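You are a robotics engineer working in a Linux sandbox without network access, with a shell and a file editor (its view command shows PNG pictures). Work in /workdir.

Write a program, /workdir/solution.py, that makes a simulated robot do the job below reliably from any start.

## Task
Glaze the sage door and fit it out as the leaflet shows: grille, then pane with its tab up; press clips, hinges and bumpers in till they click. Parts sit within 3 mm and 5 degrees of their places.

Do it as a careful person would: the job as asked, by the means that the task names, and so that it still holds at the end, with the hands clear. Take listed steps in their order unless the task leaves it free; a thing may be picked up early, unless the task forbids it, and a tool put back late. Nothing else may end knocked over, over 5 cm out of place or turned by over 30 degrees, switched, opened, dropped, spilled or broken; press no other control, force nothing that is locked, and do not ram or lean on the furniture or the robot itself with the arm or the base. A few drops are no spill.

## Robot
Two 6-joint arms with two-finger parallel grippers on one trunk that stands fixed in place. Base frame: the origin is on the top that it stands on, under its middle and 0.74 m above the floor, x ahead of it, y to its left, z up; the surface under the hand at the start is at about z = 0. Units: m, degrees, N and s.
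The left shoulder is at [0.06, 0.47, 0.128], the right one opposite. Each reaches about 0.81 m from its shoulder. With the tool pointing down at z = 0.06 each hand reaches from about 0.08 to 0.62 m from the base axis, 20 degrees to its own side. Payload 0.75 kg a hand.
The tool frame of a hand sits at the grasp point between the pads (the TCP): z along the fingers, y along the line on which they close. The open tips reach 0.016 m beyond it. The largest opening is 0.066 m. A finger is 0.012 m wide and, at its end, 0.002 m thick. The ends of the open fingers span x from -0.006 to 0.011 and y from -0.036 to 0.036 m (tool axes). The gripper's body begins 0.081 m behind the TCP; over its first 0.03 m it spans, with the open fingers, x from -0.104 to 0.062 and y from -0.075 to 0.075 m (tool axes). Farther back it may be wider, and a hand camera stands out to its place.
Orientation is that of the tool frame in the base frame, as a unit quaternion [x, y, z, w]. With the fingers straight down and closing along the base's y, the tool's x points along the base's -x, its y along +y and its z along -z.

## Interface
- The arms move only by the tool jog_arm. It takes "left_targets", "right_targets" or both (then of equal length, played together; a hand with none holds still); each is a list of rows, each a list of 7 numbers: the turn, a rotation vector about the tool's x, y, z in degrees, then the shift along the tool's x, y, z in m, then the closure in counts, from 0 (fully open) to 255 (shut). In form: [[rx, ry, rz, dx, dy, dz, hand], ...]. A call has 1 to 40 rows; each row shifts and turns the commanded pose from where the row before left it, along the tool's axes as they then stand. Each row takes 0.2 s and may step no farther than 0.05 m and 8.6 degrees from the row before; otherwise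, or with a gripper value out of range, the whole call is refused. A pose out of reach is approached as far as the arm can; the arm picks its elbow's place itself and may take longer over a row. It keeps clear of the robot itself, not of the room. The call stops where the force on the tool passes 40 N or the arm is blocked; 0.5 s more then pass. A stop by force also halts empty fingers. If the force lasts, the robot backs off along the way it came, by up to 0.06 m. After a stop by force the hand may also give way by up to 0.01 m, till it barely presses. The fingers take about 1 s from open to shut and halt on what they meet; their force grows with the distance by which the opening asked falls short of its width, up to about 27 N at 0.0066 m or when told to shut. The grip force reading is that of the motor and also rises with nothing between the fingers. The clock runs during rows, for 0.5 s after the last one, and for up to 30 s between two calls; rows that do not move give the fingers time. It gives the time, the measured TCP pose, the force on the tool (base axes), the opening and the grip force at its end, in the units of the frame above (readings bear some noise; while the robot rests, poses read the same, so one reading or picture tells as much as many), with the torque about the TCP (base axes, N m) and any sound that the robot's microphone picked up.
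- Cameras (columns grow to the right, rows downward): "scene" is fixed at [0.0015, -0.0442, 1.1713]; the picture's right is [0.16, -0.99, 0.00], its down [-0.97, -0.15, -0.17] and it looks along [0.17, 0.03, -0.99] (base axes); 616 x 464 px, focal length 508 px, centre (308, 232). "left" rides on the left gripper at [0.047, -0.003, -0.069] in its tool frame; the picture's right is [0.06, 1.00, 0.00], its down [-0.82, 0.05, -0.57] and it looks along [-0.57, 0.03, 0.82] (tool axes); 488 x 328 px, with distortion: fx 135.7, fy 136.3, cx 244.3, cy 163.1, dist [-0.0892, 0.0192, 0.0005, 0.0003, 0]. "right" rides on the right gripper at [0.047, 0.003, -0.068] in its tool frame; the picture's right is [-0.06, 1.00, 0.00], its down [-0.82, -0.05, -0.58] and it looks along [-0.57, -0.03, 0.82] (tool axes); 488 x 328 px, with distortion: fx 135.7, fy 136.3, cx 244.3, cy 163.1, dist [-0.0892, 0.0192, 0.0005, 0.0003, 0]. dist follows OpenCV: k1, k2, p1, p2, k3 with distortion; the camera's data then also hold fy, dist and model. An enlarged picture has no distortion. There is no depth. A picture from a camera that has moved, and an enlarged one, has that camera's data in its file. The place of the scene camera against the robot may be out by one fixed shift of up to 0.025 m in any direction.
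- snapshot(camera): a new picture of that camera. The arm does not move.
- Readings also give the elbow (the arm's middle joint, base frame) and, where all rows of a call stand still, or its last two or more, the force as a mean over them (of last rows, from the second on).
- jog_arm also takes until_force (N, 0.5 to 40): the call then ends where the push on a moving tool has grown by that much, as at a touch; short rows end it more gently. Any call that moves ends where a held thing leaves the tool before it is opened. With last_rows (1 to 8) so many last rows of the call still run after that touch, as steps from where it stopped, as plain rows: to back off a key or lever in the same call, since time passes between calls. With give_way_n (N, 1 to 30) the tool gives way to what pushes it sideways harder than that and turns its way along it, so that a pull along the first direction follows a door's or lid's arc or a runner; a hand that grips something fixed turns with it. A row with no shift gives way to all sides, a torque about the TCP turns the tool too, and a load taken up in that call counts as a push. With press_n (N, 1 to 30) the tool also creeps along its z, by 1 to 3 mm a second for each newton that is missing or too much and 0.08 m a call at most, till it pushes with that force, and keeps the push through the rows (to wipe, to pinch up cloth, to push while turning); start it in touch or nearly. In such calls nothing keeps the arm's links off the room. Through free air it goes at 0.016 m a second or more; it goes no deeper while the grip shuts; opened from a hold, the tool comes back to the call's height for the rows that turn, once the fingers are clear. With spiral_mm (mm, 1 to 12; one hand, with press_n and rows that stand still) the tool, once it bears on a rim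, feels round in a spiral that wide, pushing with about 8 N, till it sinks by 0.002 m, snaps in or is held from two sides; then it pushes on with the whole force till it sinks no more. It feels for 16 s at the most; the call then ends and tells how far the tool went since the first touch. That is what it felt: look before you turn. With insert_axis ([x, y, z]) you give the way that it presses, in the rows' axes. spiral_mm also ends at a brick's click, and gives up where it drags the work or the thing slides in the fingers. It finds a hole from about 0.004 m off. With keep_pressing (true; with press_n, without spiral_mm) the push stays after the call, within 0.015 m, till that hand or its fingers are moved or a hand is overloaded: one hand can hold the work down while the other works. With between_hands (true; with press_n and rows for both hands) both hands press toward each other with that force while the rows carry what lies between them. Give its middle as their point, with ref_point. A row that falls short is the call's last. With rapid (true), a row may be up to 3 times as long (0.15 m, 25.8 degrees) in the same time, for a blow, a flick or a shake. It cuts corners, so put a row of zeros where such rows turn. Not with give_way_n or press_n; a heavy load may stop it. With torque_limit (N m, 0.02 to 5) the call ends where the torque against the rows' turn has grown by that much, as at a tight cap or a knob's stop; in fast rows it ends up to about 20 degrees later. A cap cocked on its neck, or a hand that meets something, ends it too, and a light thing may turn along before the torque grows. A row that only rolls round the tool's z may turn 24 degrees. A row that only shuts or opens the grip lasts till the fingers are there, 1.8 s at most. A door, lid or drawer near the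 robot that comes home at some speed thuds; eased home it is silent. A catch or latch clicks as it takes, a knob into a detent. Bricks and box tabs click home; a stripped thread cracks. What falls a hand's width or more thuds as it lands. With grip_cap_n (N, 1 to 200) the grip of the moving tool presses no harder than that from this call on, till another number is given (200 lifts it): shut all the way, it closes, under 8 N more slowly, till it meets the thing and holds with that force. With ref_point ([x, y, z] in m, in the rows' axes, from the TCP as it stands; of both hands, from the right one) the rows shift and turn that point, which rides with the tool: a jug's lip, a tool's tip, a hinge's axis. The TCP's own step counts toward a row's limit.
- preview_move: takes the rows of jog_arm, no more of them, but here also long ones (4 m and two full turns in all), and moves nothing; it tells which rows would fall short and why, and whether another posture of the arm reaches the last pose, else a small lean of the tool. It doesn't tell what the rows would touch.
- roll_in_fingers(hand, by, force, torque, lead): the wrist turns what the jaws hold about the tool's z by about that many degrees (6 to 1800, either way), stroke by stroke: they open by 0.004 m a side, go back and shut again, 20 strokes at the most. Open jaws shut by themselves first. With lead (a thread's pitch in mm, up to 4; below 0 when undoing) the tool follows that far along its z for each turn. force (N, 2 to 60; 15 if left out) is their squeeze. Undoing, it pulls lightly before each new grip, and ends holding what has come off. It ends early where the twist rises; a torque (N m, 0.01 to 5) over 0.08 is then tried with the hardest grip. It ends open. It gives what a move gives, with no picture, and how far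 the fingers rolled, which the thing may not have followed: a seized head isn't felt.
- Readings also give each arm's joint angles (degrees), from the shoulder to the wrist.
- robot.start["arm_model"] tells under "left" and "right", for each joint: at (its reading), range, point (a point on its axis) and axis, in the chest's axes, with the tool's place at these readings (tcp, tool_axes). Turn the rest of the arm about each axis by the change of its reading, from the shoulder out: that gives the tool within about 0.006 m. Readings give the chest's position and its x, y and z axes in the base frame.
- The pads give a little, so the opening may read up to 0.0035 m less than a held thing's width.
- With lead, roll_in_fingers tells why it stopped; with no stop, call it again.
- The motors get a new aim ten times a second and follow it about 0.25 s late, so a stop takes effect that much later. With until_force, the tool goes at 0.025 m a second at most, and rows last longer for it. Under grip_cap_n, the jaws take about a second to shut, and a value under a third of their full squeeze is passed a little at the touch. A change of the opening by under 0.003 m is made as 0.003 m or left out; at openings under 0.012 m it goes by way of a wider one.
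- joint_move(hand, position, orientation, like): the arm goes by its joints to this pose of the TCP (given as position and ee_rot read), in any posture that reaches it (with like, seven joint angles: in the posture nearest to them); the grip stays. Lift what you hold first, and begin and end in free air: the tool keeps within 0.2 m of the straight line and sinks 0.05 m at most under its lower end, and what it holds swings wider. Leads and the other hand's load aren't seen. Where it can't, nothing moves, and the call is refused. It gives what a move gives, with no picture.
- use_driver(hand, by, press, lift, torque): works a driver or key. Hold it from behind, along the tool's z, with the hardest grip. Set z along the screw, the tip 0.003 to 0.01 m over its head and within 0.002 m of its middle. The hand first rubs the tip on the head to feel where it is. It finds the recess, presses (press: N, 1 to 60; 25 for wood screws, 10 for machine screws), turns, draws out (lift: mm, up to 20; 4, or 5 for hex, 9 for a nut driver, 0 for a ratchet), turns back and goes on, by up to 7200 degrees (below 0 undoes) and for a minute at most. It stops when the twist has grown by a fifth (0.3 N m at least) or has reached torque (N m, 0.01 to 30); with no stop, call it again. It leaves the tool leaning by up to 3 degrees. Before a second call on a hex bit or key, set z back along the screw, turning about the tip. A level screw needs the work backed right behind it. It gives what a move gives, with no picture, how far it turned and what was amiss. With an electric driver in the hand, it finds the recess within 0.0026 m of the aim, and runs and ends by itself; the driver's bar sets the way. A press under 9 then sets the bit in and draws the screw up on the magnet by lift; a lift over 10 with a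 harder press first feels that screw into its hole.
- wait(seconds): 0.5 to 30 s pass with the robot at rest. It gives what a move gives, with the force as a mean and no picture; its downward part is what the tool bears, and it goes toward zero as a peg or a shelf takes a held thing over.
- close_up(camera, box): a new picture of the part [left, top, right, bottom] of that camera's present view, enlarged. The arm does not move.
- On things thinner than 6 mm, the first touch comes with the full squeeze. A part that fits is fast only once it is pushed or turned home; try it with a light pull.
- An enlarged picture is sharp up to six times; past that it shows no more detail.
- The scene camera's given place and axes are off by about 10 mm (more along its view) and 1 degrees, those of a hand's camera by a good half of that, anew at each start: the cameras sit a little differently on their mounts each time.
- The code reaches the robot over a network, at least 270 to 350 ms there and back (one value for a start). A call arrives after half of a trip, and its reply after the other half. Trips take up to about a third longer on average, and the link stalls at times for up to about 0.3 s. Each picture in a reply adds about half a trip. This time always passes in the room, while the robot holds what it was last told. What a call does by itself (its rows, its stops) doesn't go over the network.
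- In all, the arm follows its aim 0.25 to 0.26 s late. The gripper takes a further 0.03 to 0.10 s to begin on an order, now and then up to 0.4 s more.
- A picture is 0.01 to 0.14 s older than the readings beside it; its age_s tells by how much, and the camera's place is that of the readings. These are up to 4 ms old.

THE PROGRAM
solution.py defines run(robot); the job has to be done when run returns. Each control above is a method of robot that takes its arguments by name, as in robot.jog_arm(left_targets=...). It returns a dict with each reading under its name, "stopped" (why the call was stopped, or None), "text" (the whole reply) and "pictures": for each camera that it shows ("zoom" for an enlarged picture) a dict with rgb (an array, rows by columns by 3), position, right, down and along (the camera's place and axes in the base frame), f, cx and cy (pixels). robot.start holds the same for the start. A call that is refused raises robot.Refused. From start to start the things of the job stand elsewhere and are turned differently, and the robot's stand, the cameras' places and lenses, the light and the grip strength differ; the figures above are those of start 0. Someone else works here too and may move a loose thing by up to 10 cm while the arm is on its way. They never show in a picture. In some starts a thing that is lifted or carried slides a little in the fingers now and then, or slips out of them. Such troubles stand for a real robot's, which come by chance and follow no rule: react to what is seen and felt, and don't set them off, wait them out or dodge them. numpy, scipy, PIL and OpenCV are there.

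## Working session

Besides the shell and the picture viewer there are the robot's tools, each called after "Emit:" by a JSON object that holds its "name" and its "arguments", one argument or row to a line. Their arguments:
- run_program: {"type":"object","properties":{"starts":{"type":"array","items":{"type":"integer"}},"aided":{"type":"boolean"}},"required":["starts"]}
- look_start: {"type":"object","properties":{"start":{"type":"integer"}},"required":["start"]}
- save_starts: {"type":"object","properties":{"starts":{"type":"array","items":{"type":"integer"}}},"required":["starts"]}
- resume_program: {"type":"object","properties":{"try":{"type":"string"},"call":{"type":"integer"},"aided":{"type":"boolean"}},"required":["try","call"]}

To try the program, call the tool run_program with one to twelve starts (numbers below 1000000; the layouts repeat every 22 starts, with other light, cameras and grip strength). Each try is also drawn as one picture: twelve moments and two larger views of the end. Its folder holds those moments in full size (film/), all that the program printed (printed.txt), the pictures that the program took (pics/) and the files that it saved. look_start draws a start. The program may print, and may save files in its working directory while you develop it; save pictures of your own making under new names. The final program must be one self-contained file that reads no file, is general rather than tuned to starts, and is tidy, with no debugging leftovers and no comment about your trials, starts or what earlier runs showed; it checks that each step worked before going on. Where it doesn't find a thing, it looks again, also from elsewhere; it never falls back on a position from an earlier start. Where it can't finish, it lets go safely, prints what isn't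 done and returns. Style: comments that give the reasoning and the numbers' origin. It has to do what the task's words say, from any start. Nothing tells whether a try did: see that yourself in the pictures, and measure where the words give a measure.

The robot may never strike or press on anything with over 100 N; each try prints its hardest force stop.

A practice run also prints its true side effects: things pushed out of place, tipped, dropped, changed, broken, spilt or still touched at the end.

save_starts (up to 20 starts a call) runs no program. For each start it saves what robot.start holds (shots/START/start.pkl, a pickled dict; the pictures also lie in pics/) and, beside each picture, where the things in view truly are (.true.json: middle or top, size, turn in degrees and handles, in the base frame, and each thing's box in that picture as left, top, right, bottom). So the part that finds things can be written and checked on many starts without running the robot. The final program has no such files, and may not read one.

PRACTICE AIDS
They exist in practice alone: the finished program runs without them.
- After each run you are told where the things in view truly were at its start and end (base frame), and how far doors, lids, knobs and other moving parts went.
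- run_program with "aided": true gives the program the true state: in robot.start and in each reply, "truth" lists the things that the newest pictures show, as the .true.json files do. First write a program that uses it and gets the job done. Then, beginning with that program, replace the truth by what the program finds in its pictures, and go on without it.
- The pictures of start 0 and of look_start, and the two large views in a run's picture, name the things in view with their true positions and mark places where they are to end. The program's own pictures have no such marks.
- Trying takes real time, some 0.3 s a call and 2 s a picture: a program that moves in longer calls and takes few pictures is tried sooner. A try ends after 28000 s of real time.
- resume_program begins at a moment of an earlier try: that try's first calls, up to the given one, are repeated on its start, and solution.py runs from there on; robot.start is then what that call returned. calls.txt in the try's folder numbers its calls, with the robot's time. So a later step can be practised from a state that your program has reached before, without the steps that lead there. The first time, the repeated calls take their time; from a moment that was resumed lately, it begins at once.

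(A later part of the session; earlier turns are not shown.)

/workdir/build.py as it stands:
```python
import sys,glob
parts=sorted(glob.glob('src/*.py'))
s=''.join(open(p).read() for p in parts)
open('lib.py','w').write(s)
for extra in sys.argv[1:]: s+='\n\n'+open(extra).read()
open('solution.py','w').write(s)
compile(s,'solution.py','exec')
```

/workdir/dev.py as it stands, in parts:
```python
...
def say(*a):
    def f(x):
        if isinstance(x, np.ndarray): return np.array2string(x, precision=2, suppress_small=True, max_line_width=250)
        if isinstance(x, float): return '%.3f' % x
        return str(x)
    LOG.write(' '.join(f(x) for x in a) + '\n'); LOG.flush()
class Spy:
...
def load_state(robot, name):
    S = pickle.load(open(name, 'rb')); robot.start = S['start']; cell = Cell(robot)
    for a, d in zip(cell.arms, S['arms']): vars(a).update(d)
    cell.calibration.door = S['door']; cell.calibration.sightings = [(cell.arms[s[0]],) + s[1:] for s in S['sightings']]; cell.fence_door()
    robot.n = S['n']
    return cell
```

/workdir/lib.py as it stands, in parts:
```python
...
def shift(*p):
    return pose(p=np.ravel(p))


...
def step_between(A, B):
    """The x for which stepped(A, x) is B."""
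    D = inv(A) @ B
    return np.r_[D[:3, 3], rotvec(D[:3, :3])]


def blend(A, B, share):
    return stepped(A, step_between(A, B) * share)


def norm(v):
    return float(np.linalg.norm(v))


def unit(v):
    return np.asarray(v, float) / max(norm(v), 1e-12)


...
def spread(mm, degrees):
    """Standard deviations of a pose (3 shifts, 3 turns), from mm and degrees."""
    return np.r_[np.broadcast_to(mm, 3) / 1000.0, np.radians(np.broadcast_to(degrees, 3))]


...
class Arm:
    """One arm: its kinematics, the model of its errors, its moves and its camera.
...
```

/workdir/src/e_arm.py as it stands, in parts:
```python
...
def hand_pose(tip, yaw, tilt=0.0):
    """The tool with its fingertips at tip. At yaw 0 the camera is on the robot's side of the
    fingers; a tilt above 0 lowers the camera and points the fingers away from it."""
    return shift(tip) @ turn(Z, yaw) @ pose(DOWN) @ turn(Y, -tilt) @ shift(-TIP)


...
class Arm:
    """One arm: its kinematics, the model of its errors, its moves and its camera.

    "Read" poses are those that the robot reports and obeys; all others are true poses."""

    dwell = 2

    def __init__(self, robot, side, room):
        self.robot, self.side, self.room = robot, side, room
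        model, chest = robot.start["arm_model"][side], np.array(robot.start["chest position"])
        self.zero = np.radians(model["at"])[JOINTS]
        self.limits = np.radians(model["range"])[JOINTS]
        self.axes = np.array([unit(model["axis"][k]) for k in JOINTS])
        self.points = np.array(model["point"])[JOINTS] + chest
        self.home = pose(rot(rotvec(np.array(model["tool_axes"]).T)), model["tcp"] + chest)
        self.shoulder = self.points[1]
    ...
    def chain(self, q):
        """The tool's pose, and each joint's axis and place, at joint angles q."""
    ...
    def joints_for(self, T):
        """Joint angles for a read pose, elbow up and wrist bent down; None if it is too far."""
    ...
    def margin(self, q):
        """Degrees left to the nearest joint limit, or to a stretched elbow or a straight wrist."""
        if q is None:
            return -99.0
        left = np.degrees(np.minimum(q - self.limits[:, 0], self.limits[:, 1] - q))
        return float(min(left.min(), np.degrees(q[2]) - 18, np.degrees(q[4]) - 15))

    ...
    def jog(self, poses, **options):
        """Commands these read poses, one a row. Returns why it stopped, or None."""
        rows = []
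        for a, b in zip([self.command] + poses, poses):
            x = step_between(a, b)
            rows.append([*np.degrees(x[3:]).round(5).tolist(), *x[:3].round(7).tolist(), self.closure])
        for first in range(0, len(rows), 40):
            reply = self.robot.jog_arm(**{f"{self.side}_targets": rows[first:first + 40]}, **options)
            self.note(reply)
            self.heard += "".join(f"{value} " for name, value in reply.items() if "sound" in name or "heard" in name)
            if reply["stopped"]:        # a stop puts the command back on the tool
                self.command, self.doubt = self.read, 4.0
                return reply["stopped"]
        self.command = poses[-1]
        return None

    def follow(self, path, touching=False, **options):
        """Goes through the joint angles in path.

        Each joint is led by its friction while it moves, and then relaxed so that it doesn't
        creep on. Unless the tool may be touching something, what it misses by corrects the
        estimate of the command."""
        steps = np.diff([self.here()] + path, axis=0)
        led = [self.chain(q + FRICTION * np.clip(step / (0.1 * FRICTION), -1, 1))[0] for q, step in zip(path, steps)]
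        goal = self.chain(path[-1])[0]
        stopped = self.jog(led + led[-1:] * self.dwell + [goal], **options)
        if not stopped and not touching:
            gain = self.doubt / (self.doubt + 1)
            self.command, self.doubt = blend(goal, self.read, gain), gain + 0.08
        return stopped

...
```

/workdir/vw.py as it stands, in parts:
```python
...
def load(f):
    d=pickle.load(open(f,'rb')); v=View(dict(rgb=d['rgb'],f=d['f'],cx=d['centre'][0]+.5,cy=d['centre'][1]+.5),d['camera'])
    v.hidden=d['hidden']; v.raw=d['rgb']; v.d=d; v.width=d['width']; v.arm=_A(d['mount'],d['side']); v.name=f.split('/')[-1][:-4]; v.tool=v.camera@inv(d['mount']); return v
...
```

```bash
cd /workdir && python3 - <<'E'
import pickle
from lib import *
np.set_printoptions(precision=2,suppress=True,linewidth=200)
L=pickle.load(open('runs/015_start16/log.pkl','rb'))
for i,l in enumerate(L[:96]):
    if i%8 in(0,1,3,6,7): print(i,l['dwell'],len(l['path']),np.degrees(l['path'][-1]).round(0) if i%8==0 else '','e mm',(l['read'][:3,3]-l['goal'][:3,3])*1e3,'deg',np.degrees(l['q']-l['path'][-1]))
E
```

```text
0 1 9 [ 23.  -7. 115.  -1.  73.  72.] e mm [ 0.11 -0.57  0.85] deg [ 0.03 -0.35  0.21 -0.21 -0.29  0.25]
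1 1 4  e mm [-0.21 -0.17  1.17] deg [ 0.08 -0.27  0.06 -0.15  0.01  0.41]
3 1 1  e mm [-0.38  0.15 -0.63] deg [ 0.09  0.13 -0.01 -0.06  0.07  0.16]
6 1 1  e mm [-0.18 -0.15 -0.33] deg [-0.08  0.11 -0.05  0.12  0.13 -0.24]
7 1 3  e mm [-0.06 -0.34  0.27] deg [-0.   -0.14  0.1  -0.08 -0.1   0.09]
8 2 17 [48. 26. 70. -1. 85. -4.] e mm [ 0.16 -1.29 -0.72] deg [ 0.07  0.06  0.06 -0.46  0.19  0.11]
9 2 4  e mm [ 1.49 -1.23 -1.62] deg [-0.1   0.34 -0.24 -0.33  0.26 -0.13]
11 2 1  e mm [ 0.   -0.95 -2.61] deg [ 0.01  0.21  0.17 -0.22 -0.06  0.4 ]
14 2 1  e mm [-0.3  -0.35 -1.41] deg [-0.    0.14  0.05 -0.01  0.04 -0.08]
15 2 2  e mm [-0.29 -1.11  0.59] deg [ 0.03 -0.27  0.33 -0.25 -0.11  0.04]
16 4 11 [ 37.   5. 100.  -1.  75. -75.] e mm [-1.49  0.37 -2.17] deg [ 0.01  0.02  0.41  0.33 -0.3   0.17]
17 4 4  e mm [-0.32  0.34  0.05] deg [-0.05 -0.25  0.32  0.24 -0.47 -0.31]
19 4 1  e mm [-0.59  0.49 -0.35] deg [-0.04  0.07 -0.02  0.31  0.06 -0.  ]
22 4 1  e mm [-0.19  0.29 -0.25] deg [ 0.07  0.03  0.01 -0.05 -0.04  0.  ]
23 4 3  e mm [0.03 0.23 1.25] deg [ 0.1  -0.09 -0.14 -0.17  0.19  0.09]
24 1 25 [ 78.  14.  92. -19.  92. 131.] e mm [ 6.69 -2.4  -0.66] deg [-1.16 -0.24  0.34  0.1  -0.64 -5.65]
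25 1 4  e mm [ 7.48 -1.74  8.84] deg [-1.16 -0.68 -0.87 -0.09  1.01 -6.06]
27 1 2  e mm [ 6.12 -4.85  6.14] deg [-0.97 -0.31 -0.55 -0.23  1.64 -7.6 ]
30 1 2  e mm [ 4.32 -8.45 -0.16] deg [-0.96  0.28  0.11  0.03  1.65 -8.78]
31 1 4  e mm [  3.48 -10.7   -0.76] deg [-0.87  0.38  0.29 -0.04  2.1  -8.89]
32 2 24 [ 17.  -6. 114.  -1.  73. -82.] e mm [25.43 13.39  2.85] deg [ 2.    7.75 -9.42 -1.81  6.07 -2.76]
33 2 5  e mm [17.21  7.07  2.26] deg [ 1.14  5.08 -6.44 -1.4   4.56 -2.15]
35 2 1  e mm [9.94 3.98 2.26] deg [ 0.69  2.67 -3.63 -0.89  2.57 -1.23]
38 2 1  e mm [3.74 1.68 1.36] deg [ 0.14  1.14 -1.62 -0.06  1.36 -0.56]
39 2 4  e mm [3.96 1.79 4.07] deg [ 0.13  0.51 -1.48 -0.04  1.18 -0.56]
40 4 23 [ 40. -14. 122.  -1.  73.  91.] e mm [ 1.53 -2.15  0.4 ] deg [-0.25  0.32 -0.37 -0.43  0.62 -0.81]
41 4 4  e mm [ 1.5  -0.3  -0.38] deg [ 0.04  0.52 -0.43 -0.42  0.38 -0.3 ]
43 4 1  e mm [ 1.13 -0.35  0.32] deg [-0.17  0.25 -0.32 -0.05  0.31 -0.23]
46 4 1  e mm [ 0.33 -0.25  0.72] deg [-0.08 -0.13 -0.03 -0.01  0.04 -0.31]
47 4 3  e mm [1.05 0.08 0.52] deg [-0.08  0.1  -0.22 -0.07  0.1  -0.11]
48 1 18 [ 58.  -4. 112.  -1.  73.  -2.] e mm [ 1.63 -1.8  -0.67] deg [-0.17  0.24 -0.12 -0.42  0.38  0.09]
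49 1 4  e mm [1.67 0.04 0.54] deg [ 0.02  0.27 -0.42 -0.48  0.39  0.01]
51 1 1  e mm [ 0.89 -0.79 -0.45] deg [ 0.    0.28 -0.22 -0.38  0.38  0.13]
54 1 1  e mm [ 0.49  0.31 -0.45] deg [ 0.05  0.02  0.07 -0.17 -0.27  0.1 ]
55 1 3  e mm [ 0.7  -0.54  0.35] deg [-0.03 -0.07  0.01 -0.23  0.03 -0.19]
56 2 11 [ 60.  20.  80.  -1.  81. -60.] e mm [-0.17 -0.67  0.81] deg [-0.02 -0.01 -0.13 -0.01  0.35 -0.07]
57 2 4  e mm [0.53 0.11 0.12] deg [-0.05  0.2  -0.33 -0.02  0.33 -0.03]
59 2 1  e mm [ 0.33 -0.1  -1.48] deg [-0.04  0.24 -0.07 -0.03  0.04 -0.09]
62 2 1  e mm [-0.67  0.3  -1.68] deg [-0.    0.15  0.11  0.21 -0.17 -0.02]
63 2 2  e mm [0.44 0.35 1.62] deg [ 0.03 -0.09 -0.18 -0.15  0.13  0.03]
64 4 10 [ 36.  -5. 117.  15.  48. -40.] e mm [-1.29  0.96 -0.55] deg [ 0.09  0.02  0.11  0.37 -0.01 -0.19]
65 4 4  e mm [-1.44 -0.37  0.21] deg [-0.24 -0.3   0.43  1.01 -0.15 -0.89]
67 4 1  e mm [0.25 1.51 1.  ] deg [-0.06  0.1  -0.27  0.61  0.21 -0.47]
70 4 1  e mm [ 1.25 -0.19  0.4 ] deg [-0.04 -0.02 -0.02 -0.21 -0.25  0.19]
71 4 3  e mm [ 1.   -0.2   0.69] deg [ 0.01  0.   -0.18 -0.44  0.06  0.63]
72 1 8 [ 59.  -1. 109.  -1.  74.  21.] e mm [-0.11 -0.98  0.28] deg [ 0.14 -0.2   0.19 -0.37 -0.02  0.28]
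73 1 4  e mm [ 0.22 -0.64  0.89] deg [ 0.03 -0.27  0.14 -0.22 -0.07  0.11]
75 1 1  e mm [-0.66 -0.46  0.5 ] deg [ 0.1  -0.08  0.   -0.09  0.22  0.  ]
78 1 1  e mm [ 0.24 -0.16  0.2 ] deg [-0.02 -0.13  0.12 -0.06 -0.17  0.23]
79 1 3  e mm [ 0.45  0.08 -0.8 ] deg [ 0.04  0.15 -0.02 -0.18 -0.08  0.14]
80 2 12 [ 45. -10. 118.  -1.  73. -59.] e mm [-0.86 -0.6  -0.9 ] deg [-0.14 -0.03  0.21  0.25 -0.03 -0.1 ]
81 2 4  e mm [ 0.61  0.38 -0.19] deg [-0.19  0.17 -0.15  0.25  0.01 -0.12]
83 2 1  e mm [0.24 0.03 0.02] deg [-0.2  -0.01  0.01  0.26 -0.07 -0.11]
86 2 1  e mm [-0.26 -0.07  0.22] deg [ 0.12  0.01 -0.05 -0.15  0.15  0.13]
87 2 3  e mm [-0.54 -0.44 -0.38] deg [ 0.03 -0.01  0.09 -0.03  0.03  0.01]
88 4 18 [ 61. -13. 125. -27.  60.  71.] e mm [-0.33  1.21  0.21] deg [ 0.13  0.01 -0.05  0.04 -0.14 -0.05]
89 4 4  e mm [ 0.72 -0.41 -0.72] deg [ 0.02  0.26 -0.06 -0.31  0.15  0.1 ]
91 4 1  e mm [ 0.37 -0.25 -0.84] deg [ 0.    0.24 -0.06 -0.13  0.11  0.12]
94 4 1  e mm [0.07 0.15 0.16] deg [ 0.01 -0.09  0.08 -0.08 -0.16  0.24]
95 4 3  e mm [-0.46 -0.42 -0.54] deg [ 0.04 -0.04  0.16 -0.04 -0.08 -0.09]
```

```bash
cd /workdir && python3 - <<'E'
p='/workdir/src/e_arm.py'; s=open(p).read()
s=s.replace("    dwell = 2\n\n","")
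s=s.replace("led + led[-1:] * self.dwell + [goal]","led + [led[-1], goal]")
s=s.replace('''            if reply["stopped"]:        # a stop puts the command back on the tool
                self.command, self.doubt = self.read, 4.0
                return reply["stopped"]
''','''            if reply["stopped"]:
                self.command = self.nearest([self.command] + poses)
                self.doubt += 1
                return reply["stopped"]
''')
s=s.replace('''    def follow(self''','''    def nearest(self, poses):
        """A stop puts the command back along its way, level with where the tool has got."""
        way = [blend(a, b, share) for a, b in zip(poses, poses[1:]) for share in np.linspace(0, 1, 11)]
        T = min(way, key=lambda T: norm(step_between(T, self.read) * [1, 1, 1, 0.1, 0.1, 0.1]))
        along = unit(poses[-1][:3, 3] - poses[max(len(poses) - 4, 0)][:3, 3])
        return shift(along * (along @ (self.read[:3, 3] - T[:3, 3]))) @ T

    def follow(self''')
s=s.replace('''        if not stopped and not touching:
''','''        if not stopped and not touching and (self.doubt > 1 or norm(step_between(goal, self.read) / spread(6, 2)) < 1):
''')
open(p,'w').write(s)
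E
cat > exp5.py <<'E'
def run(robot):
    robot=Spy(robot); log=[]
    try:
        cell=load_state(robot,'/workdir/runs/011_start16/state.pkl')
        R,L=cell.right,cell.left; R.command=R.read
        def probe(qs):
            P=[R.read]+[R.chain(q)[0] for q in qs]; rows=[]
            for a,b in zip(P,P[1:]): x=step_between(a,b); rows.append([*np.degrees(x[3:]).tolist(),*x[:3].tolist(),0])
            return robot.preview_move(right_targets=rows)['text']
        for pitch in (60,75,90,100,110,120):
            for sg in (1,-1):
                q=np.radians([10,0,80,0,pitch,0]); qs=[q]+[q+np.radians([0,0,0,0,0,sg*s]) for s in range(45,175,5)]
                say(pitch,sg,probe(qs)[:420].replace('\n',' '))
    except Exception: say(traceback.format_exc()); print(traceback.format_exc()[-600:])
E
python3 build.py dev.py exph.py exp5.py
```

```text
(no output)
```

Emit:
{"name": "resume_program", "arguments": {
  "try": "011_start16",
  "call": 60
}}

```text
start 16: the program ran to its end; ended at 132 s after 12 calls; force stops 0; side effects: none; picture: runs/016_start16/film.png
truly, at the start (base frame, m): glazing grille middle [0.431, 0.416, 0.025], turned 7.0 degrees; acrylic pane middle [0.408, 0.59, 0.036], turned 7.0 degrees; glazing clip middle [0.138, 0.009, 0.009], turned 99.0 degrees; glazing clip middle [0.362, -0.146, 0.009], turned -3.0 degrees; glazing clip middle [0.139, 0.048, 0.009], turned -94.0 degrees; glazing clip middle [0.439, -0.123, 0.009], turned 74.0 degrees; press-in hinge middle [0.194, -0.267, 0.015], turned 128.0 degrees; press-in hinge middle [0.481, -0.299, 0.023], turned 168.0 degrees; stem bumper middle [0.423, -0.349, 0.015], turned -157.0 degrees; stem bumper middle [0.319, 0.046, 0.018], turned -29.0 degrees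; sage door middle [0.335, 0.095, 0.04], turned -90.0 degrees; fittings board middle [0.354, -0.262, 0.014], turned -80.0 degrees; leaflet middle [0.653, 0.089, 0.133], turned -90.0 degrees; glazing rest middle [0.42, 0.503, 0.011], turned -83.0 degrees
truly, at the end (base frame, m): glazing grille middle [0.431, 0.416, 0.025], turned 7.0 degrees; acrylic pane middle [0.408, 0.59, 0.036], turned 7.0 degrees; glazing clip middle [0.138, 0.009, 0.009], turned 99.0 degrees; glazing clip middle [0.362, -0.146, 0.009], turned -3.0 degrees; glazing clip middle [0.139, 0.048, 0.009], turned -94.0 degrees; glazing clip middle [0.439, -0.123, 0.009], turned 74.0 degrees; press-in hinge middle [0.194, -0.267, 0.015], turned 128.0 degrees; press-in hinge middle [0.481, -0.299, 0.023], turned 168.0 degrees; stem bumper middle [0.423, -0.349, 0.015], turned -157.0 degrees; stem bumper middle [0.319, 0.046, 0.018], turned -29.0 degrees; glazing rest middle [0.42, 0.503, 0.011], turned -83.0 degrees; fittings board middle [0.354, -0.262, 0.014], turned -80.0 degrees; sage door middle [0.335, 0.095, 0.04], turned -90.0 degrees
```

```bash
cd /workdir && cat runs/016_start16/log.txt; sed -n 25,34p runs/015_start16/mycalls.txt | cut -c1-420
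```

```text
60 1 every row is in reach
60 -1 every row is in reach
75 1 every row is in reach
75 -1 every row is in reach
90 1 every row is in reach
90 -1 every row is in reach
100 1 every row is in reach
100 -1 every row is in reach
110 1 every row is in reach
110 -1 every row is in reach
120 1 every row is in reach
120 -1 every row is in reach
85 jog_arm {'right_targets': 6} t=180.9 p=[0.3587, -0.2487, 0.094] F=[0.0, -0.2, 0.1] w=0.0653 g=0.1 stop=None {"right joints allow a turn about the tool's z of": [250.0, -100.0], 'pictures': {}}
86 jog_arm {'right_targets': 8} t=183.3 p=[0.3589, -0.2488, 0.0885] F=[-0.7, -0.1, -0.9] w=0.0653 g=0.0 stop=None {"right joints allow a turn about the tool's z of": [250.0, -100.0], 'pictures': {}}
87 jog_arm {'right_targets': 5} t=185.2 p=[0.3589, -0.2488, 0.0886] F=[-0.6, -0.7, -0.9] w=0.0653 g=0.2 stop=None {'left_mean force': [0.24, 0.03, 0.09], 'right_mean force': [-0.22, -0.27, -0.45], "right joints allow a turn about the tool's z of": [250.0, -100.0], 'pictures': {}}
88 jog_arm {'right_targets': 27} t=191.1 p=[0.2078, -0.1349, 0.1402] F=[-0.7, -2.9, -0.8] w=0.0653 g=0.1 stop=None {'right hand out of reach, approached as far as the arm can': "row 25 (row 25: the arm would meet the robot's body; short by 0.004 m and 3.0 degrees)", "right joints allow a turn about the tool's z of": [50.0, -300.0], 'pictures': {}}
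89 jog_arm {'right_targets': 6} t=192.7 p=[0.2088, -0.1345, 0.1147] F=[-0.4, 0.2, 1.3] w=0.0653 g=0.0 stop=None {'right hand out of reach, approached as far as the arm can': "row 4 (row 4: the arm would meet the robot's body; short by 0.009 m and 1.0 degrees)", "right joints allow a turn about the tool's z of": [40.0, -110.0], 'pictures': {}}
90 jog_arm {'right_targets': 7} t=194.4 p=[0.208, -0.1361, 0.1035] F=[0.4, 0.4, 1.7] w=0.0653 g=0.0 stop=None {'right hand out of reach, approached as far as the arm can': "row 4 (row 4: the arm would meet the robot's body; short by 0.003 m and 1.0 degrees)", "right joints allow a turn about the tool's z of": [40.0, -70.0], 'pictures': {}}
91 jog_arm {'right_targets': 4} t=195.6 p=[0.2075, -0.1377, 0.101] F=[-0.7, 0.7, 1.5] w=0.0653 g=0.1 stop=None {'right hand out of reach, approached as far as the arm can': "row 2 (row 2: the arm would meet the robot's body; short by 0.005 m and 2.0 degrees)", "right joints allow a turn about the tool's z of": [50.0, -300.0], 'pictures': {}}
92 jog_arm {'right_targets': 4} t=196.8 p=[0.2067, -0.14, 0.097] F=[0.7, 1.3, 1.4] w=0.0653 g=0.0 stop=None {'right hand out of reach, approached as far as the arm can': "row 2 (row 2: the arm would meet the robot's body; short by 0.004 m and 2.0 degrees)", "right joints allow a turn about the tool's z of": [50.0, -300.0], 'pictures': {}}
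93 jog_arm {'right_targets': 4} t=198.5 p=[0.2057, -0.1413, 0.0946] F=[-0.1, -2.3, 0.3] w=0.0653 g=0.1 stop=None {"right joints allow a turn about the tool's z of": [50.0, -300.0], 'pictures': {}}
94 jog_arm {'right_targets': 4} t=200.2 p=[0.2057, -0.1413, 0.0947] F=[0.2, -1.5, 0.8] w=0.0653 g=0.0 stop=None {"right joints allow a turn about the tool's z of": [50.0, -300.0], 'pictures': {}}
```

```bash
cd /workdir && cat > exp5.py <<'E'
def run(robot):
    robot=Spy(robot); log=[]
    try:
        cell=load_state(robot,'/workdir/runs/011_start16/state.pkl')
        R,L=cell.right,cell.left; R.command=R.read
        def probe(qs):
            P=[R.read]+[R.chain(np.radians(q))[0] for q in qs]; rows=[]
            for a,b in zip(P,P[1:]): x=step_between(a,b); rows.append([*np.degrees(x[3:]).tolist(),*x[:3].tolist(),0])
            r=robot.preview_move(right_targets=rows); return r['text'][:500].replace('\n',' ')
        say('waist',probe([[w,14,92,-19,92,131] for w in range(10,100,5)]))
        say('spin',probe([[78,14,92,-19,92,s] for s in range(40,175,5)]))
        say('spin w20',probe([[20,14,92,-19,92,s] for s in range(40,175,5)]))
        say('spin w20 r0',probe([[20,14,92,0,92,s] for s in range(40,175,5)]))
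        say('pitch w20 spin0',probe([[20,0,80,0,p,0] for p in range(80,127,3)]))
        for s in (90,120,150,170): say('pitch w20 spin',s,probe([[20,0,80,0,80,s/2]]+[[20,0,80,0,p,s] for p in range(80,127,3)]))
    except Exception: say(traceback.format_exc()); print(traceback.format_exc()[-600:])
E
python3 build.py dev.py exph.py exp5.py
```

```text
(no output)
```

Emit:
{"name": "resume_program", "arguments": {
  "try": "011_start16",
  "call": 60
}}

```text
start 16: the program ran to its end; ended at 131 s after 9 calls; force stops 0; side effects: none; picture: runs/017_start16/film.png
truly, at the start (base frame, m): glazing grille middle [0.431, 0.416, 0.025], turned 7.0 degrees; acrylic pane middle [0.408, 0.59, 0.036], turned 7.0 degrees; glazing clip middle [0.138, 0.009, 0.009], turned 99.0 degrees; glazing clip middle [0.362, -0.146, 0.009], turned -3.0 degrees; glazing clip middle [0.139, 0.048, 0.009], turned -94.0 degrees; glazing clip middle [0.439, -0.123, 0.009], turned 74.0 degrees; press-in hinge middle [0.194, -0.267, 0.015], turned 128.0 degrees; press-in hinge middle [0.481, -0.299, 0.023], turned 168.0 degrees; stem bumper middle [0.423, -0.349, 0.015], turned -157.0 degrees; stem bumper middle [0.319, 0.046, 0.018], turned -29.0 degrees; sage door middle [0.335, 0.095, 0.04], turned -90.0 degrees; fittings board middle [0.354, -0.262, 0.014], turned -80.0 degrees; leaflet middle [0.653, 0.089, 0.133], turned -90.0 degrees; glazing rest middle [0.42, 0.503, 0.011], turned -83.0 degrees
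truly, at the end (base frame, m): glazing grille middle [0.431, 0.416, 0.025], turned 7.0 degrees; acrylic pane middle [0.408, 0.59, 0.036], turned 7.0 degrees; glazing clip middle [0.138, 0.009, 0.009], turned 99.0 degrees; glazing clip middle [0.362, -0.146, 0.009], turned -3.0 degrees; glazing clip middle [0.139, 0.048, 0.009], turned -94.0 degrees; glazing clip middle [0.439, -0.123, 0.009], turned 74.0 degrees; press-in hinge middle [0.194, -0.267, 0.015], turned 128.0 degrees; press-in hinge middle [0.481, -0.299, 0.023], turned 168.0 degrees; stem bumper middle [0.423, -0.349, 0.015], turned -157.0 degrees; stem bumper middle [0.319, 0.046, 0.018], turned -29.0 degrees; glazing rest middle [0.42, 0.503, 0.011], turned -83.0 degrees; fittings board middle [0.354, -0.262, 0.014], turned -80.0 degrees; sage door middle [0.335, 0.095, 0.04], turned -90.0 degrees
```

```bash
cd /workdir && cat runs/017_start16/log.txt; grep -h "out of reach" runs/012_start16/mycalls.txt runs/014_start16/mycalls.txt runs/011_start16/mycalls.txt| cut -c1-330
```

```text
waist right hand would fall short: row 15, 16, 17, 18 (row 15: the arm would meet the robot's body; short by 0.023 m and 4.0 degrees; no clear posture reaches the last pose from here)
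spin right hand would fall short: row 1, 2, 3, 4, 5, 6, 7, 8, 9, 10, 11, 12, 13, 14, 15, 16, 17, 18, 19, 20, 21, 22, 23, 24, 25, 26, 27 (row 1: the arm would meet the robot's body; short by 0.014 m and 2.0 degrees; no clear posture reaches the last pose from here; it does with the tool turned by [1.0, 14.0, -5.0] degrees about the base axes)
spin w20 every row is in reach
spin w20 r0 every row is in reach
pitch w20 spin0 every row is in reach
pitch w20 spin 90 every row is in reach
pitch w20 spin 120 every row is in reach
pitch w20 spin 150 every row is in reach
pitch w20 spin 170 every row is in reach
69 jog_arm {'right_targets': 40} t=151.2 p=[0.1687, -0.2562, 0.1031] F=[-0.8, -3.8, -0.2] w=0.0653 g=0.0 stop=None {'right hand out of reach, approached as far as the arm can': "row 24 (row 24: the arm would meet the robot's body; short by 0.002 m and 7.0 degrees)", "right joints allow a turn about the tool's z of": [160.0, -180
70 jog_arm {'right_targets': 4} t=152.2 p=[0.1686, -0.2558, 0.1038] F=[-0.7, -2.3, 0.2] w=0.0653 g=0.0 stop=None {'right hand out of reach, approached as far as the arm can': "row 1 (row 1: the arm would meet the robot's body; short by 0.002 m and 5.0 degrees)", "right joints allow a turn about the tool's z of": [160.0, -180.0],
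72 jog_arm {'right_targets': 16} t=153.9 p=[0.1684, -0.2547, 0.1034] F=[-0.2, 2.2, 0.0] w=0.0653 g=0.0 stop=None {'right hand out of reach, approached as far as the arm can': "row 1 (row 1: the arm would meet the robot's body; short by 0.007 m and 3.0 degrees)", "right joints allow a turn about the tool's z of": [160.0, -180.0],
79 jog_arm {'right_targets': 35} t=176.1 p=[0.177, -0.0481, 0.1069] F=[-2.1, -5.0, 0.6] w=0.0653 g=0.1 stop=None {'right hand out of reach, approached as far as the arm can': "row 21 (row 21: the arm would meet the robot's body; short by 0.004 m and 3.0 degrees)", "right joints allow a turn about the tool's z of": [130.0, -210.0
81 jog_arm {'right_targets': 40} t=184.6 p=[0.14, -0.151, 0.17] F=[0.7, 0.9, 1.5] w=0.0653 g=0.0 stop=None {'right hand out of reach, approached as far as the arm can': "row 35 (row 35: the arm would meet the robot's body; short by 0.014 m and 5.0 degrees)", "right joints allow a turn about the tool's z of": [210.0, -130.0], 'pi
31 jog_arm {'left_targets': 14} t=56.6 p=[0.2346, 0.2128, 0.145] F=[0.0, -3.1, -0.6] w=0.066 g=0.2 stop=None {'left hand out of reach, approached as far as the arm can': "row 12 (row 12: the arm would meet the robot's body; short by 0.007 m and 3.0 degrees)", "left joints allow a turn about the tool's z of": [260.0, -80.0]}
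50 jog_arm {'right_targets': 14} t=103.5 p=[0.2618, -0.0349, 0.1347] F=[2.1, 5.5, 0.5] w=0.0653 g=0.1 stop=None {'right hand out of reach, approached as far as the arm can': "row 10 (row 10: the arm would meet the robot's body; short by 0.006 m and 3.0 degrees)", "right joints allow a turn about the tool's z of": [100.0, -240.0]
```

```bash
cd /workdir && cat > exp5.py <<'E'
import re
def run(robot):
    robot=Spy(robot); log=[]
    try:
        cell=load_state(robot,'/workdir/runs/011_start16/state.pkl')
        rng=np.random.default_rng(0)
        def probe(a,qs,tag):
            P=[a.read]+[a.chain(q)[0] for q in qs]; rows=[]
            for A,b in zip(P,P[1:]): x=step_between(A,b); rows.append([*np.degrees(x[3:]).tolist(),*x[:3].tolist(),0])
            try: t=robot.preview_move(**{a.side+'_targets':rows})['text']
            except robot.Refused as e: t='REFUSED '+str(e)
            log.append(dict(side=a.side,qs=qs,text=t,tag=tag))
        n=0
        while n<130:
            a=cell.arms[n%4>0]; own=np.sign(a.shoulder[1])
            tilt=rng.choice([0,0,0,rng.uniform(-40,55)]); yaw=rng.uniform(-150,150)
            if n<100:
                r=rng.uniform(.2,.58); T=hand_pose(a.shoulder*[1,1,0]+[r,0,rng.choice([.005,.02,.06,.12,.2])],yaw,tilt); q=a.joints_for(T)
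                if a.margin(q)<3: continue
                probe(a,[q+np.radians([-own*w,0,0,0,0,0]) for w in np.r_[0,20,40,np.linspace(50,122,37)]],'waist')
            else:
                z=rng.choice([.005,.02,.06,.12,.2]); qs=[a.joints_for(hand_pose(a.shoulder*[1,1,0]+[r,0,z],yaw,tilt)) for r in np.linspace(.35,.08,28)]
                qs=[q for q in qs if a.margin(q)>0]
                if len(qs)<15: continue
                probe(a,qs,'radius')
            n+=1
    except Exception: say(traceback.format_exc()); print(traceback.format_exc()[-600:])
    pickle.dump(log,open('log.pkl','wb'))
E
python3 build.py dev.py exph.py exp5.py
```

```text
(no output)
```

Emit:
{"name": "resume_program", "arguments": {
  "try": "011_start16",
  "call": 60
}}

```text
start 16: the program ran to its end; ended at 172 s after 130 calls; force stops 0; side effects: none; picture: runs/018_start16/film.png
truly, at the start (base frame, m): glazing grille middle [0.431, 0.416, 0.025], turned 7.0 degrees; acrylic pane middle [0.408, 0.59, 0.036], turned 7.0 degrees; glazing clip middle [0.138, 0.009, 0.009], turned 99.0 degrees; glazing clip middle [0.362, -0.146, 0.009], turned -3.0 degrees; glazing clip middle [0.139, 0.048, 0.009], turned -94.0 degrees; glazing clip middle [0.439, -0.123, 0.009], turned 74.0 degrees; press-in hinge middle [0.194, -0.267, 0.015], turned 128.0 degrees; press-in hinge middle [0.481, -0.299, 0.023], turned 168.0 degrees; stem bumper middle [0.423, -0.349, 0.015], turned -157.0 degrees; stem bumper middle [0.319, 0.046, 0.018], turned -29.0 degrees; sage door middle [0.335, 0.095, 0.04], turned -90.0 degrees; fittings board middle [0.354, -0.262, 0.014], turned -80.0 degrees; leaflet middle [0.653, 0.089, 0.133], turned -90.0 degrees; glazing rest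 middle [0.42, 0.503, 0.011], turned -83.0 degrees
truly, at the end (base frame, m): glazing grille middle [0.431, 0.416, 0.025], turned 7.0 degrees; acrylic pane middle [0.408, 0.59, 0.036], turned 7.0 degrees; glazing clip middle [0.138, 0.009, 0.009], turned 99.0 degrees; glazing clip middle [0.362, -0.146, 0.009], turned -3.0 degrees; glazing clip middle [0.139, 0.048, 0.009], turned -94.0 degrees; glazing clip middle [0.439, -0.123, 0.009], turned 74.0 degrees; press-in hinge middle [0.194, -0.267, 0.015], turned 128.0 degrees; press-in hinge middle [0.481, -0.299, 0.023], turned 168.0 degrees; stem bumper middle [0.423, -0.349, 0.015], turned -157.0 degrees; stem bumper middle [0.319, 0.046, 0.018], turned -29.0 degrees; glazing rest middle [0.42, 0.503, 0.011], turned -83.0 degrees; fittings board middle [0.354, -0.262, 0.014], turned -80.0 degrees; sage door middle [0.335, 0.095, 0.04], turned -90.0 degrees
```

```bash
cd /workdir; cat runs/018_start16/log.txt; cat > tmp/keep.py <<'E'
import pickle,re,sys; sys.path[:0]=['.']
from lib import *
np.set_printoptions(precision=0,suppress=True,linewidth=200)
L=pickle.load(open('runs/018_start16/log.pkl','rb'))
class F: start=pickle.load(open('runs/011_start16/state.pkl','rb'))['start']
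A={h:Arm(F,h,None) for h in('left','right')}
for l in L:
    m=re.search(r'fall short: row ([\d, ]+)\((.*?);',l['text']); l['rows']=[int(x) for x in re.findall(r'\d+',m.group(1))] if m else []; l['why']=m.group(2) if m else l['text'][:30]
if __name__=='__main__':
  out=[]
  for l in L:
    a=A[l['side']]; k=l['rows'][0]-1 if l['rows'] else -1; q=l['qs'][k]; T,ax,pt=a.chain(q)
    out.append((l['tag'],norm(pt[4][:2]-a.shoulder[:2]),f"{l['tag'][0]} {l['side'][0]} {k} {len(l['rows'])} q{np.degrees(q)} wrist{pt[4]*1e3} tcp{T[:3,3]*1e3} {l['why'][-14:]}"))
  for o in sorted(out)[::2]: print(o[2])
E
python3 tmp/keep.py
```

```text
r r 21 7 q[ 27. -67. 167. -21.  58.  46.] wrist[  99. -450.  249.] tcp[ 195. -469.   75.] e robot's body
r r -1 0 q[   2.  -56.  132.   -0.  103. -116.] wrist[ 138. -467.  416.] tcp[ 138. -467.  216.] ow is in reach
r l 27 1 q[  3. -57. 148.  -0.  89. -90.] wrist[140. 467. 336.] tcp[140. 467. 136.] e robot's body
r l -1 0 q[ -2. -55. 132.   0. 103.  38.] wrist[143. 472. 416.] tcp[143. 472. 216.] ow is in reach
r r -1 0 q[  1. -56. 148.  -0.  88. -25.] wrist[ 143. -468.  336.] tcp[ 143. -468.  136.] ow is in reach
r r 19 9 q[-12. -39. 164.  15.  40. -42.] wrist[ 160. -491.  226.] tcp[ 219. -470.   36.] e robot's body
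r r 22 6 q[  1. -38. 153.  -0.  66. -33.] wrist[ 193. -468.  276.] tcp[ 193. -468.   76.] e robot's body
r r 22 6 q[ -0. -28. 160.   0.  48.   5.] wrist[ 194. -470.  221.] tcp[ 194. -470.   21.] e robot's body
r r 19 9 q[-10. -30. 158.  11.  46. -58.] wrist[ 194. -493.  233.] tcp[ 221. -469.   36.] e robot's body
r r 21 7 q[   1.  -37.  152.   -0.   65. -101.] wrist[ 199. -466.  276.] tcp[ 199. -466.   76.] e robot's body
r l 21 7 q[  1. -36. 152.  -0.  64. -47.] wrist[202. 467. 276.] tcp[202. 468.  76.] e robot's body
r r 21 7 q[  1. -29. 157.  -0.  52. -23.] wrist[ 203. -469.  236.] tcp[ 203. -469.   36.] e robot's body
r l 19 9 q[ -1. -22. 156.   0.  46. 141.] wrist[217. 472. 221.] tcp[217. 472.  21.] e robot's body
r r 19 9 q[  1. -24. 154.  -0.  51. -58.] wrist[ 222. -467.  236.] tcp[ 222. -467.   36.] e robot's body
r r 20 8 q[ 37. -23. 150. -25.  71. -45.] wrist[ 201. -363.  247.] tcp[ 209. -459.   72.] e robot's body
w r 26 14 q[ 78. -27. 153.  38.  37. -72.] wrist[  93. -315.  246.] tcp[  37. -227.   75.] e robot's body
w l 5 35 q[ -67.    6.  154.  142.   36. -165.] wrist[136. 645. 139.] tcp[258. 747.  17.] e robot's body
w r 16 24 q[ 77. -30. 120.  -0.  90. -94.] wrist[ 105. -274.  416.] tcp[ 105. -274.  216.] e robot's body
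w r 16 24 q[ 78. -24. 132.  -3.  72.  83.] wrist[ 106. -256.  335.] tcp[ 116. -257.  136.] e robot's body
w r 17 23 q[  79.   -9.  144.   -0.   45. -102.] wrist[ 103. -249.  221.] tcp[ 103. -249.   21.] e robot's body
w r 17 23 q[ 78. -13. 135.  -0.  58. -12.] wrist[ 111. -229.  276.] tcp[ 111. -229.   76.] e robot's body
w r 17 23 q[  79.  -11.  133.   -0.   58. -104.] wrist[ 110. -220.  276.] tcp[ 110. -220.   76.] e robot's body
w r 17 23 q[  79.   -3.  137.   -0.   46. -133.] wrist[ 112. -216.  221.] tcp[ 112. -216.   21.] e robot's body
w r 17 23 q[ 78. -15. 124.   0.  71.   1.] wrist[ 115. -210.  336.] tcp[ 115. -210.  136.] e robot's body
w r 17 23 q[ 79.  -1. 135.  -0.  46. -68.] wrist[ 113. -207.  221.] tcp[ 113. -207.   21.] e robot's body
w r 17 23 q[  79.   -3.  133.   -0.   49. -133.] wrist[ 114. -202.  236.] tcp[ 114. -202.   36.] e robot's body
w r 17 23 q[  79.   -1.  131.   -0.   50. -116.] wrist[ 116. -191.  236.] tcp[ 116. -191.   36.] e robot's body
w r 16 24 q[ 77. -13. 106.  -0.  87. -85.] wrist[ 127. -186.  416.] tcp[ 127. -186.  216.] e robot's body
w l 8 32 q[-66.   4. 129.   9.  54.  40.] wrist[183. 744. 217.] tcp[195. 713.  20.] e robot's body
w r 24 16 q[ 78.  -5. 118.  27.  61. -82.] wrist[ 123. -168.  317.] tcp[  51. -124.  136.] e robot's body
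w l 11 29 q[ -65.   -5.  114.   -0.   71. -108.] wrist[192. 759. 336.] tcp[192. 759. 136.] e robot's body
w r 11 29 q[ 79.  -0. 117. -13.  97. -19.] wrist[ 123. -149.  292.] tcp[ 144. -265.  131.] e robot's body
w r 17 23 q[ 78.   7. 121.  -0.  52. -28.] wrist[ 127. -145.  236.] tcp[ 127. -145.   36.] e robot's body
w r 17 23 q[ 77.  -5.  98.   0.  86. 146.] wrist[ 132. -144.  415.] tcp[ 132. -142.  216.] e robot's body
w r 17 23 q[ 78.   1. 107.   0.  72. 123.] wrist[ 135. -130.  336.] tcp[ 135. -130.  136.] e robot's body
w r 17 23 q[ 77.   7. 112.   0.  61.  63.] wrist[ 138. -120.  276.] tcp[ 138. -120.   76.] e robot's body
w l 11 29 q[-66.   3. 104.  -0.  73.  -4.] wrist[208. 803. 336.] tcp[208. 803. 136.] e robot's body
w r 17 23 q[ 78.  12. 113.  -0.  55.  -6.] wrist[ 136. -112.  236.] tcp[ 136. -112.   36.] e robot's body
w r 17 23 q[ 78.  14. 111.  -0.  56. -63.] wrist[ 135. -101.  236.] tcp[ 135. -101.   36.] e robot's body
w l 11 29 q[-66.   4.  87.  -0.  89. -32.] wrist[217. 817. 416.] tcp[216. 817. 216.] e robot's body
w r 17 23 q[ 78.  18. 107.  -0.  55. -77.] wrist[139. -82. 221.] tcp[139. -82.  21.] e robot's body
w r 13 27 q[  78.   17.  101.  -24.   49. -115.] wrist[142. -67. 256.] tcp[213. -30.  73.] e robot's body
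w l 11 29 q[-66.  16.  99.  -0.  65. -83.] wrist[231. 845. 276.] tcp[231. 845.  76.] e robot's body
w r 18 22 q[ 79.  21. 102.   2.  56. 121.] wrist[140. -62. 220.] tcp[136. -58.  21.] e robot's body
w r 17 23 q[ 78.  22. 101.   0.  57.  76.] wrist[151. -61. 221.] tcp[151. -61.  21.] e robot's body
w r 17 23 q[78. 18. 95.  0. 67. 23.] wrist[150. -53. 276.] tcp[150. -53.  76.] e robot's body
w l 17 23 q[-67.  20.  88. -19. 104. 150.] wrist[236. 878. 293.] tcp[136. 807. 135.] e robot's body
w r 17 23 q[ 78.  27.  93.  -0.  60. -51.] wrist[151. -31. 221.] tcp[151. -31.  21.] e robot's body
w r 17 23 q[78. 27. 90.  0. 63. 97.] wrist[158. -25. 236.] tcp[158. -25.  36.] e robot's body
w r 17 23 q[ 78.  26.  83.   0.  71. 138.] wrist[160. -13. 276.] tcp[160. -13.  76.] e robot's body
w r 17 23 q[ 78.  25.  72.  -0.  83. -43.] wrist[157.  -1. 336.] tcp[157.  -2. 136.] e robot's body
w r 17 23 q[  78.   26.   55.   -0.   98. -127.] wrist[158.   2. 416.] tcp[158.   2. 216.] e robot's body
w l 11 29 q[-66.  30.  76.   0.  74. 123.] wrist[256. 918. 276.] tcp[256. 918.  76.] e robot's body
w r 17 23 q[78. 32. 72. -0. 76. -9.] wrist[164.  21. 276.] tcp[164.  21.  76.] e robot's body
w r 17 23 q[  78.   37.   75.   -0.   68. -114.] wrist[162.  27. 221.] tcp[162.  27.  21.] e robot's body
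w r 17 23 q[  78.   35.   40.   -0.  105. -117.] wrist[163.  31. 416.] tcp[163.  31. 216.] e robot's body
w r 17 23 q[ 78.  37.  38.  -0. 106. -55.] wrist[164.  34. 416.] tcp[164.  34. 216.] e robot's body
w r 17 23 q[  78.   35.   67.   -0.   78. -145.] wrist[165.  34. 276.] tcp[165.  35.  76.] e robot's body
w l 11 29 q[-66.  41.  68.   0.  71.  73.] wrist[270. 951. 221.] tcp[270. 951.  21.] e robot's body
w r 17 23 q[78. 41. 65.  0. 74. 69.] wrist[173.  47. 236.] tcp[173.  47.  36.] e robot's body
w r 17 23 q[ 78.  44.  39.  -0.  96. -46.] wrist[172.  68. 336.] tcp[172.  68. 136.] e robot's body
w l 11 29 q[-66.  48.  55.   0.  78.  38.] wrist[284. 978. 221.] tcp[284. 978.  21.] e robot's body
w l 11 29 q[-66.  46.  47.  -0.  87. -17.] wrist[288. 979. 276.] tcp[288. 979.  76.] e robot's body
w r 17 23 q[  78.   53.   23.   -0.  104. -128.] wrist[175.  84. 336.] tcp[175.  84. 136.] e robot's body
w r 17 23 q[78. 53. 35.  0. 93.  3.] wrist[180.  92. 276.] tcp[180.  92.  76.] e robot's body
```

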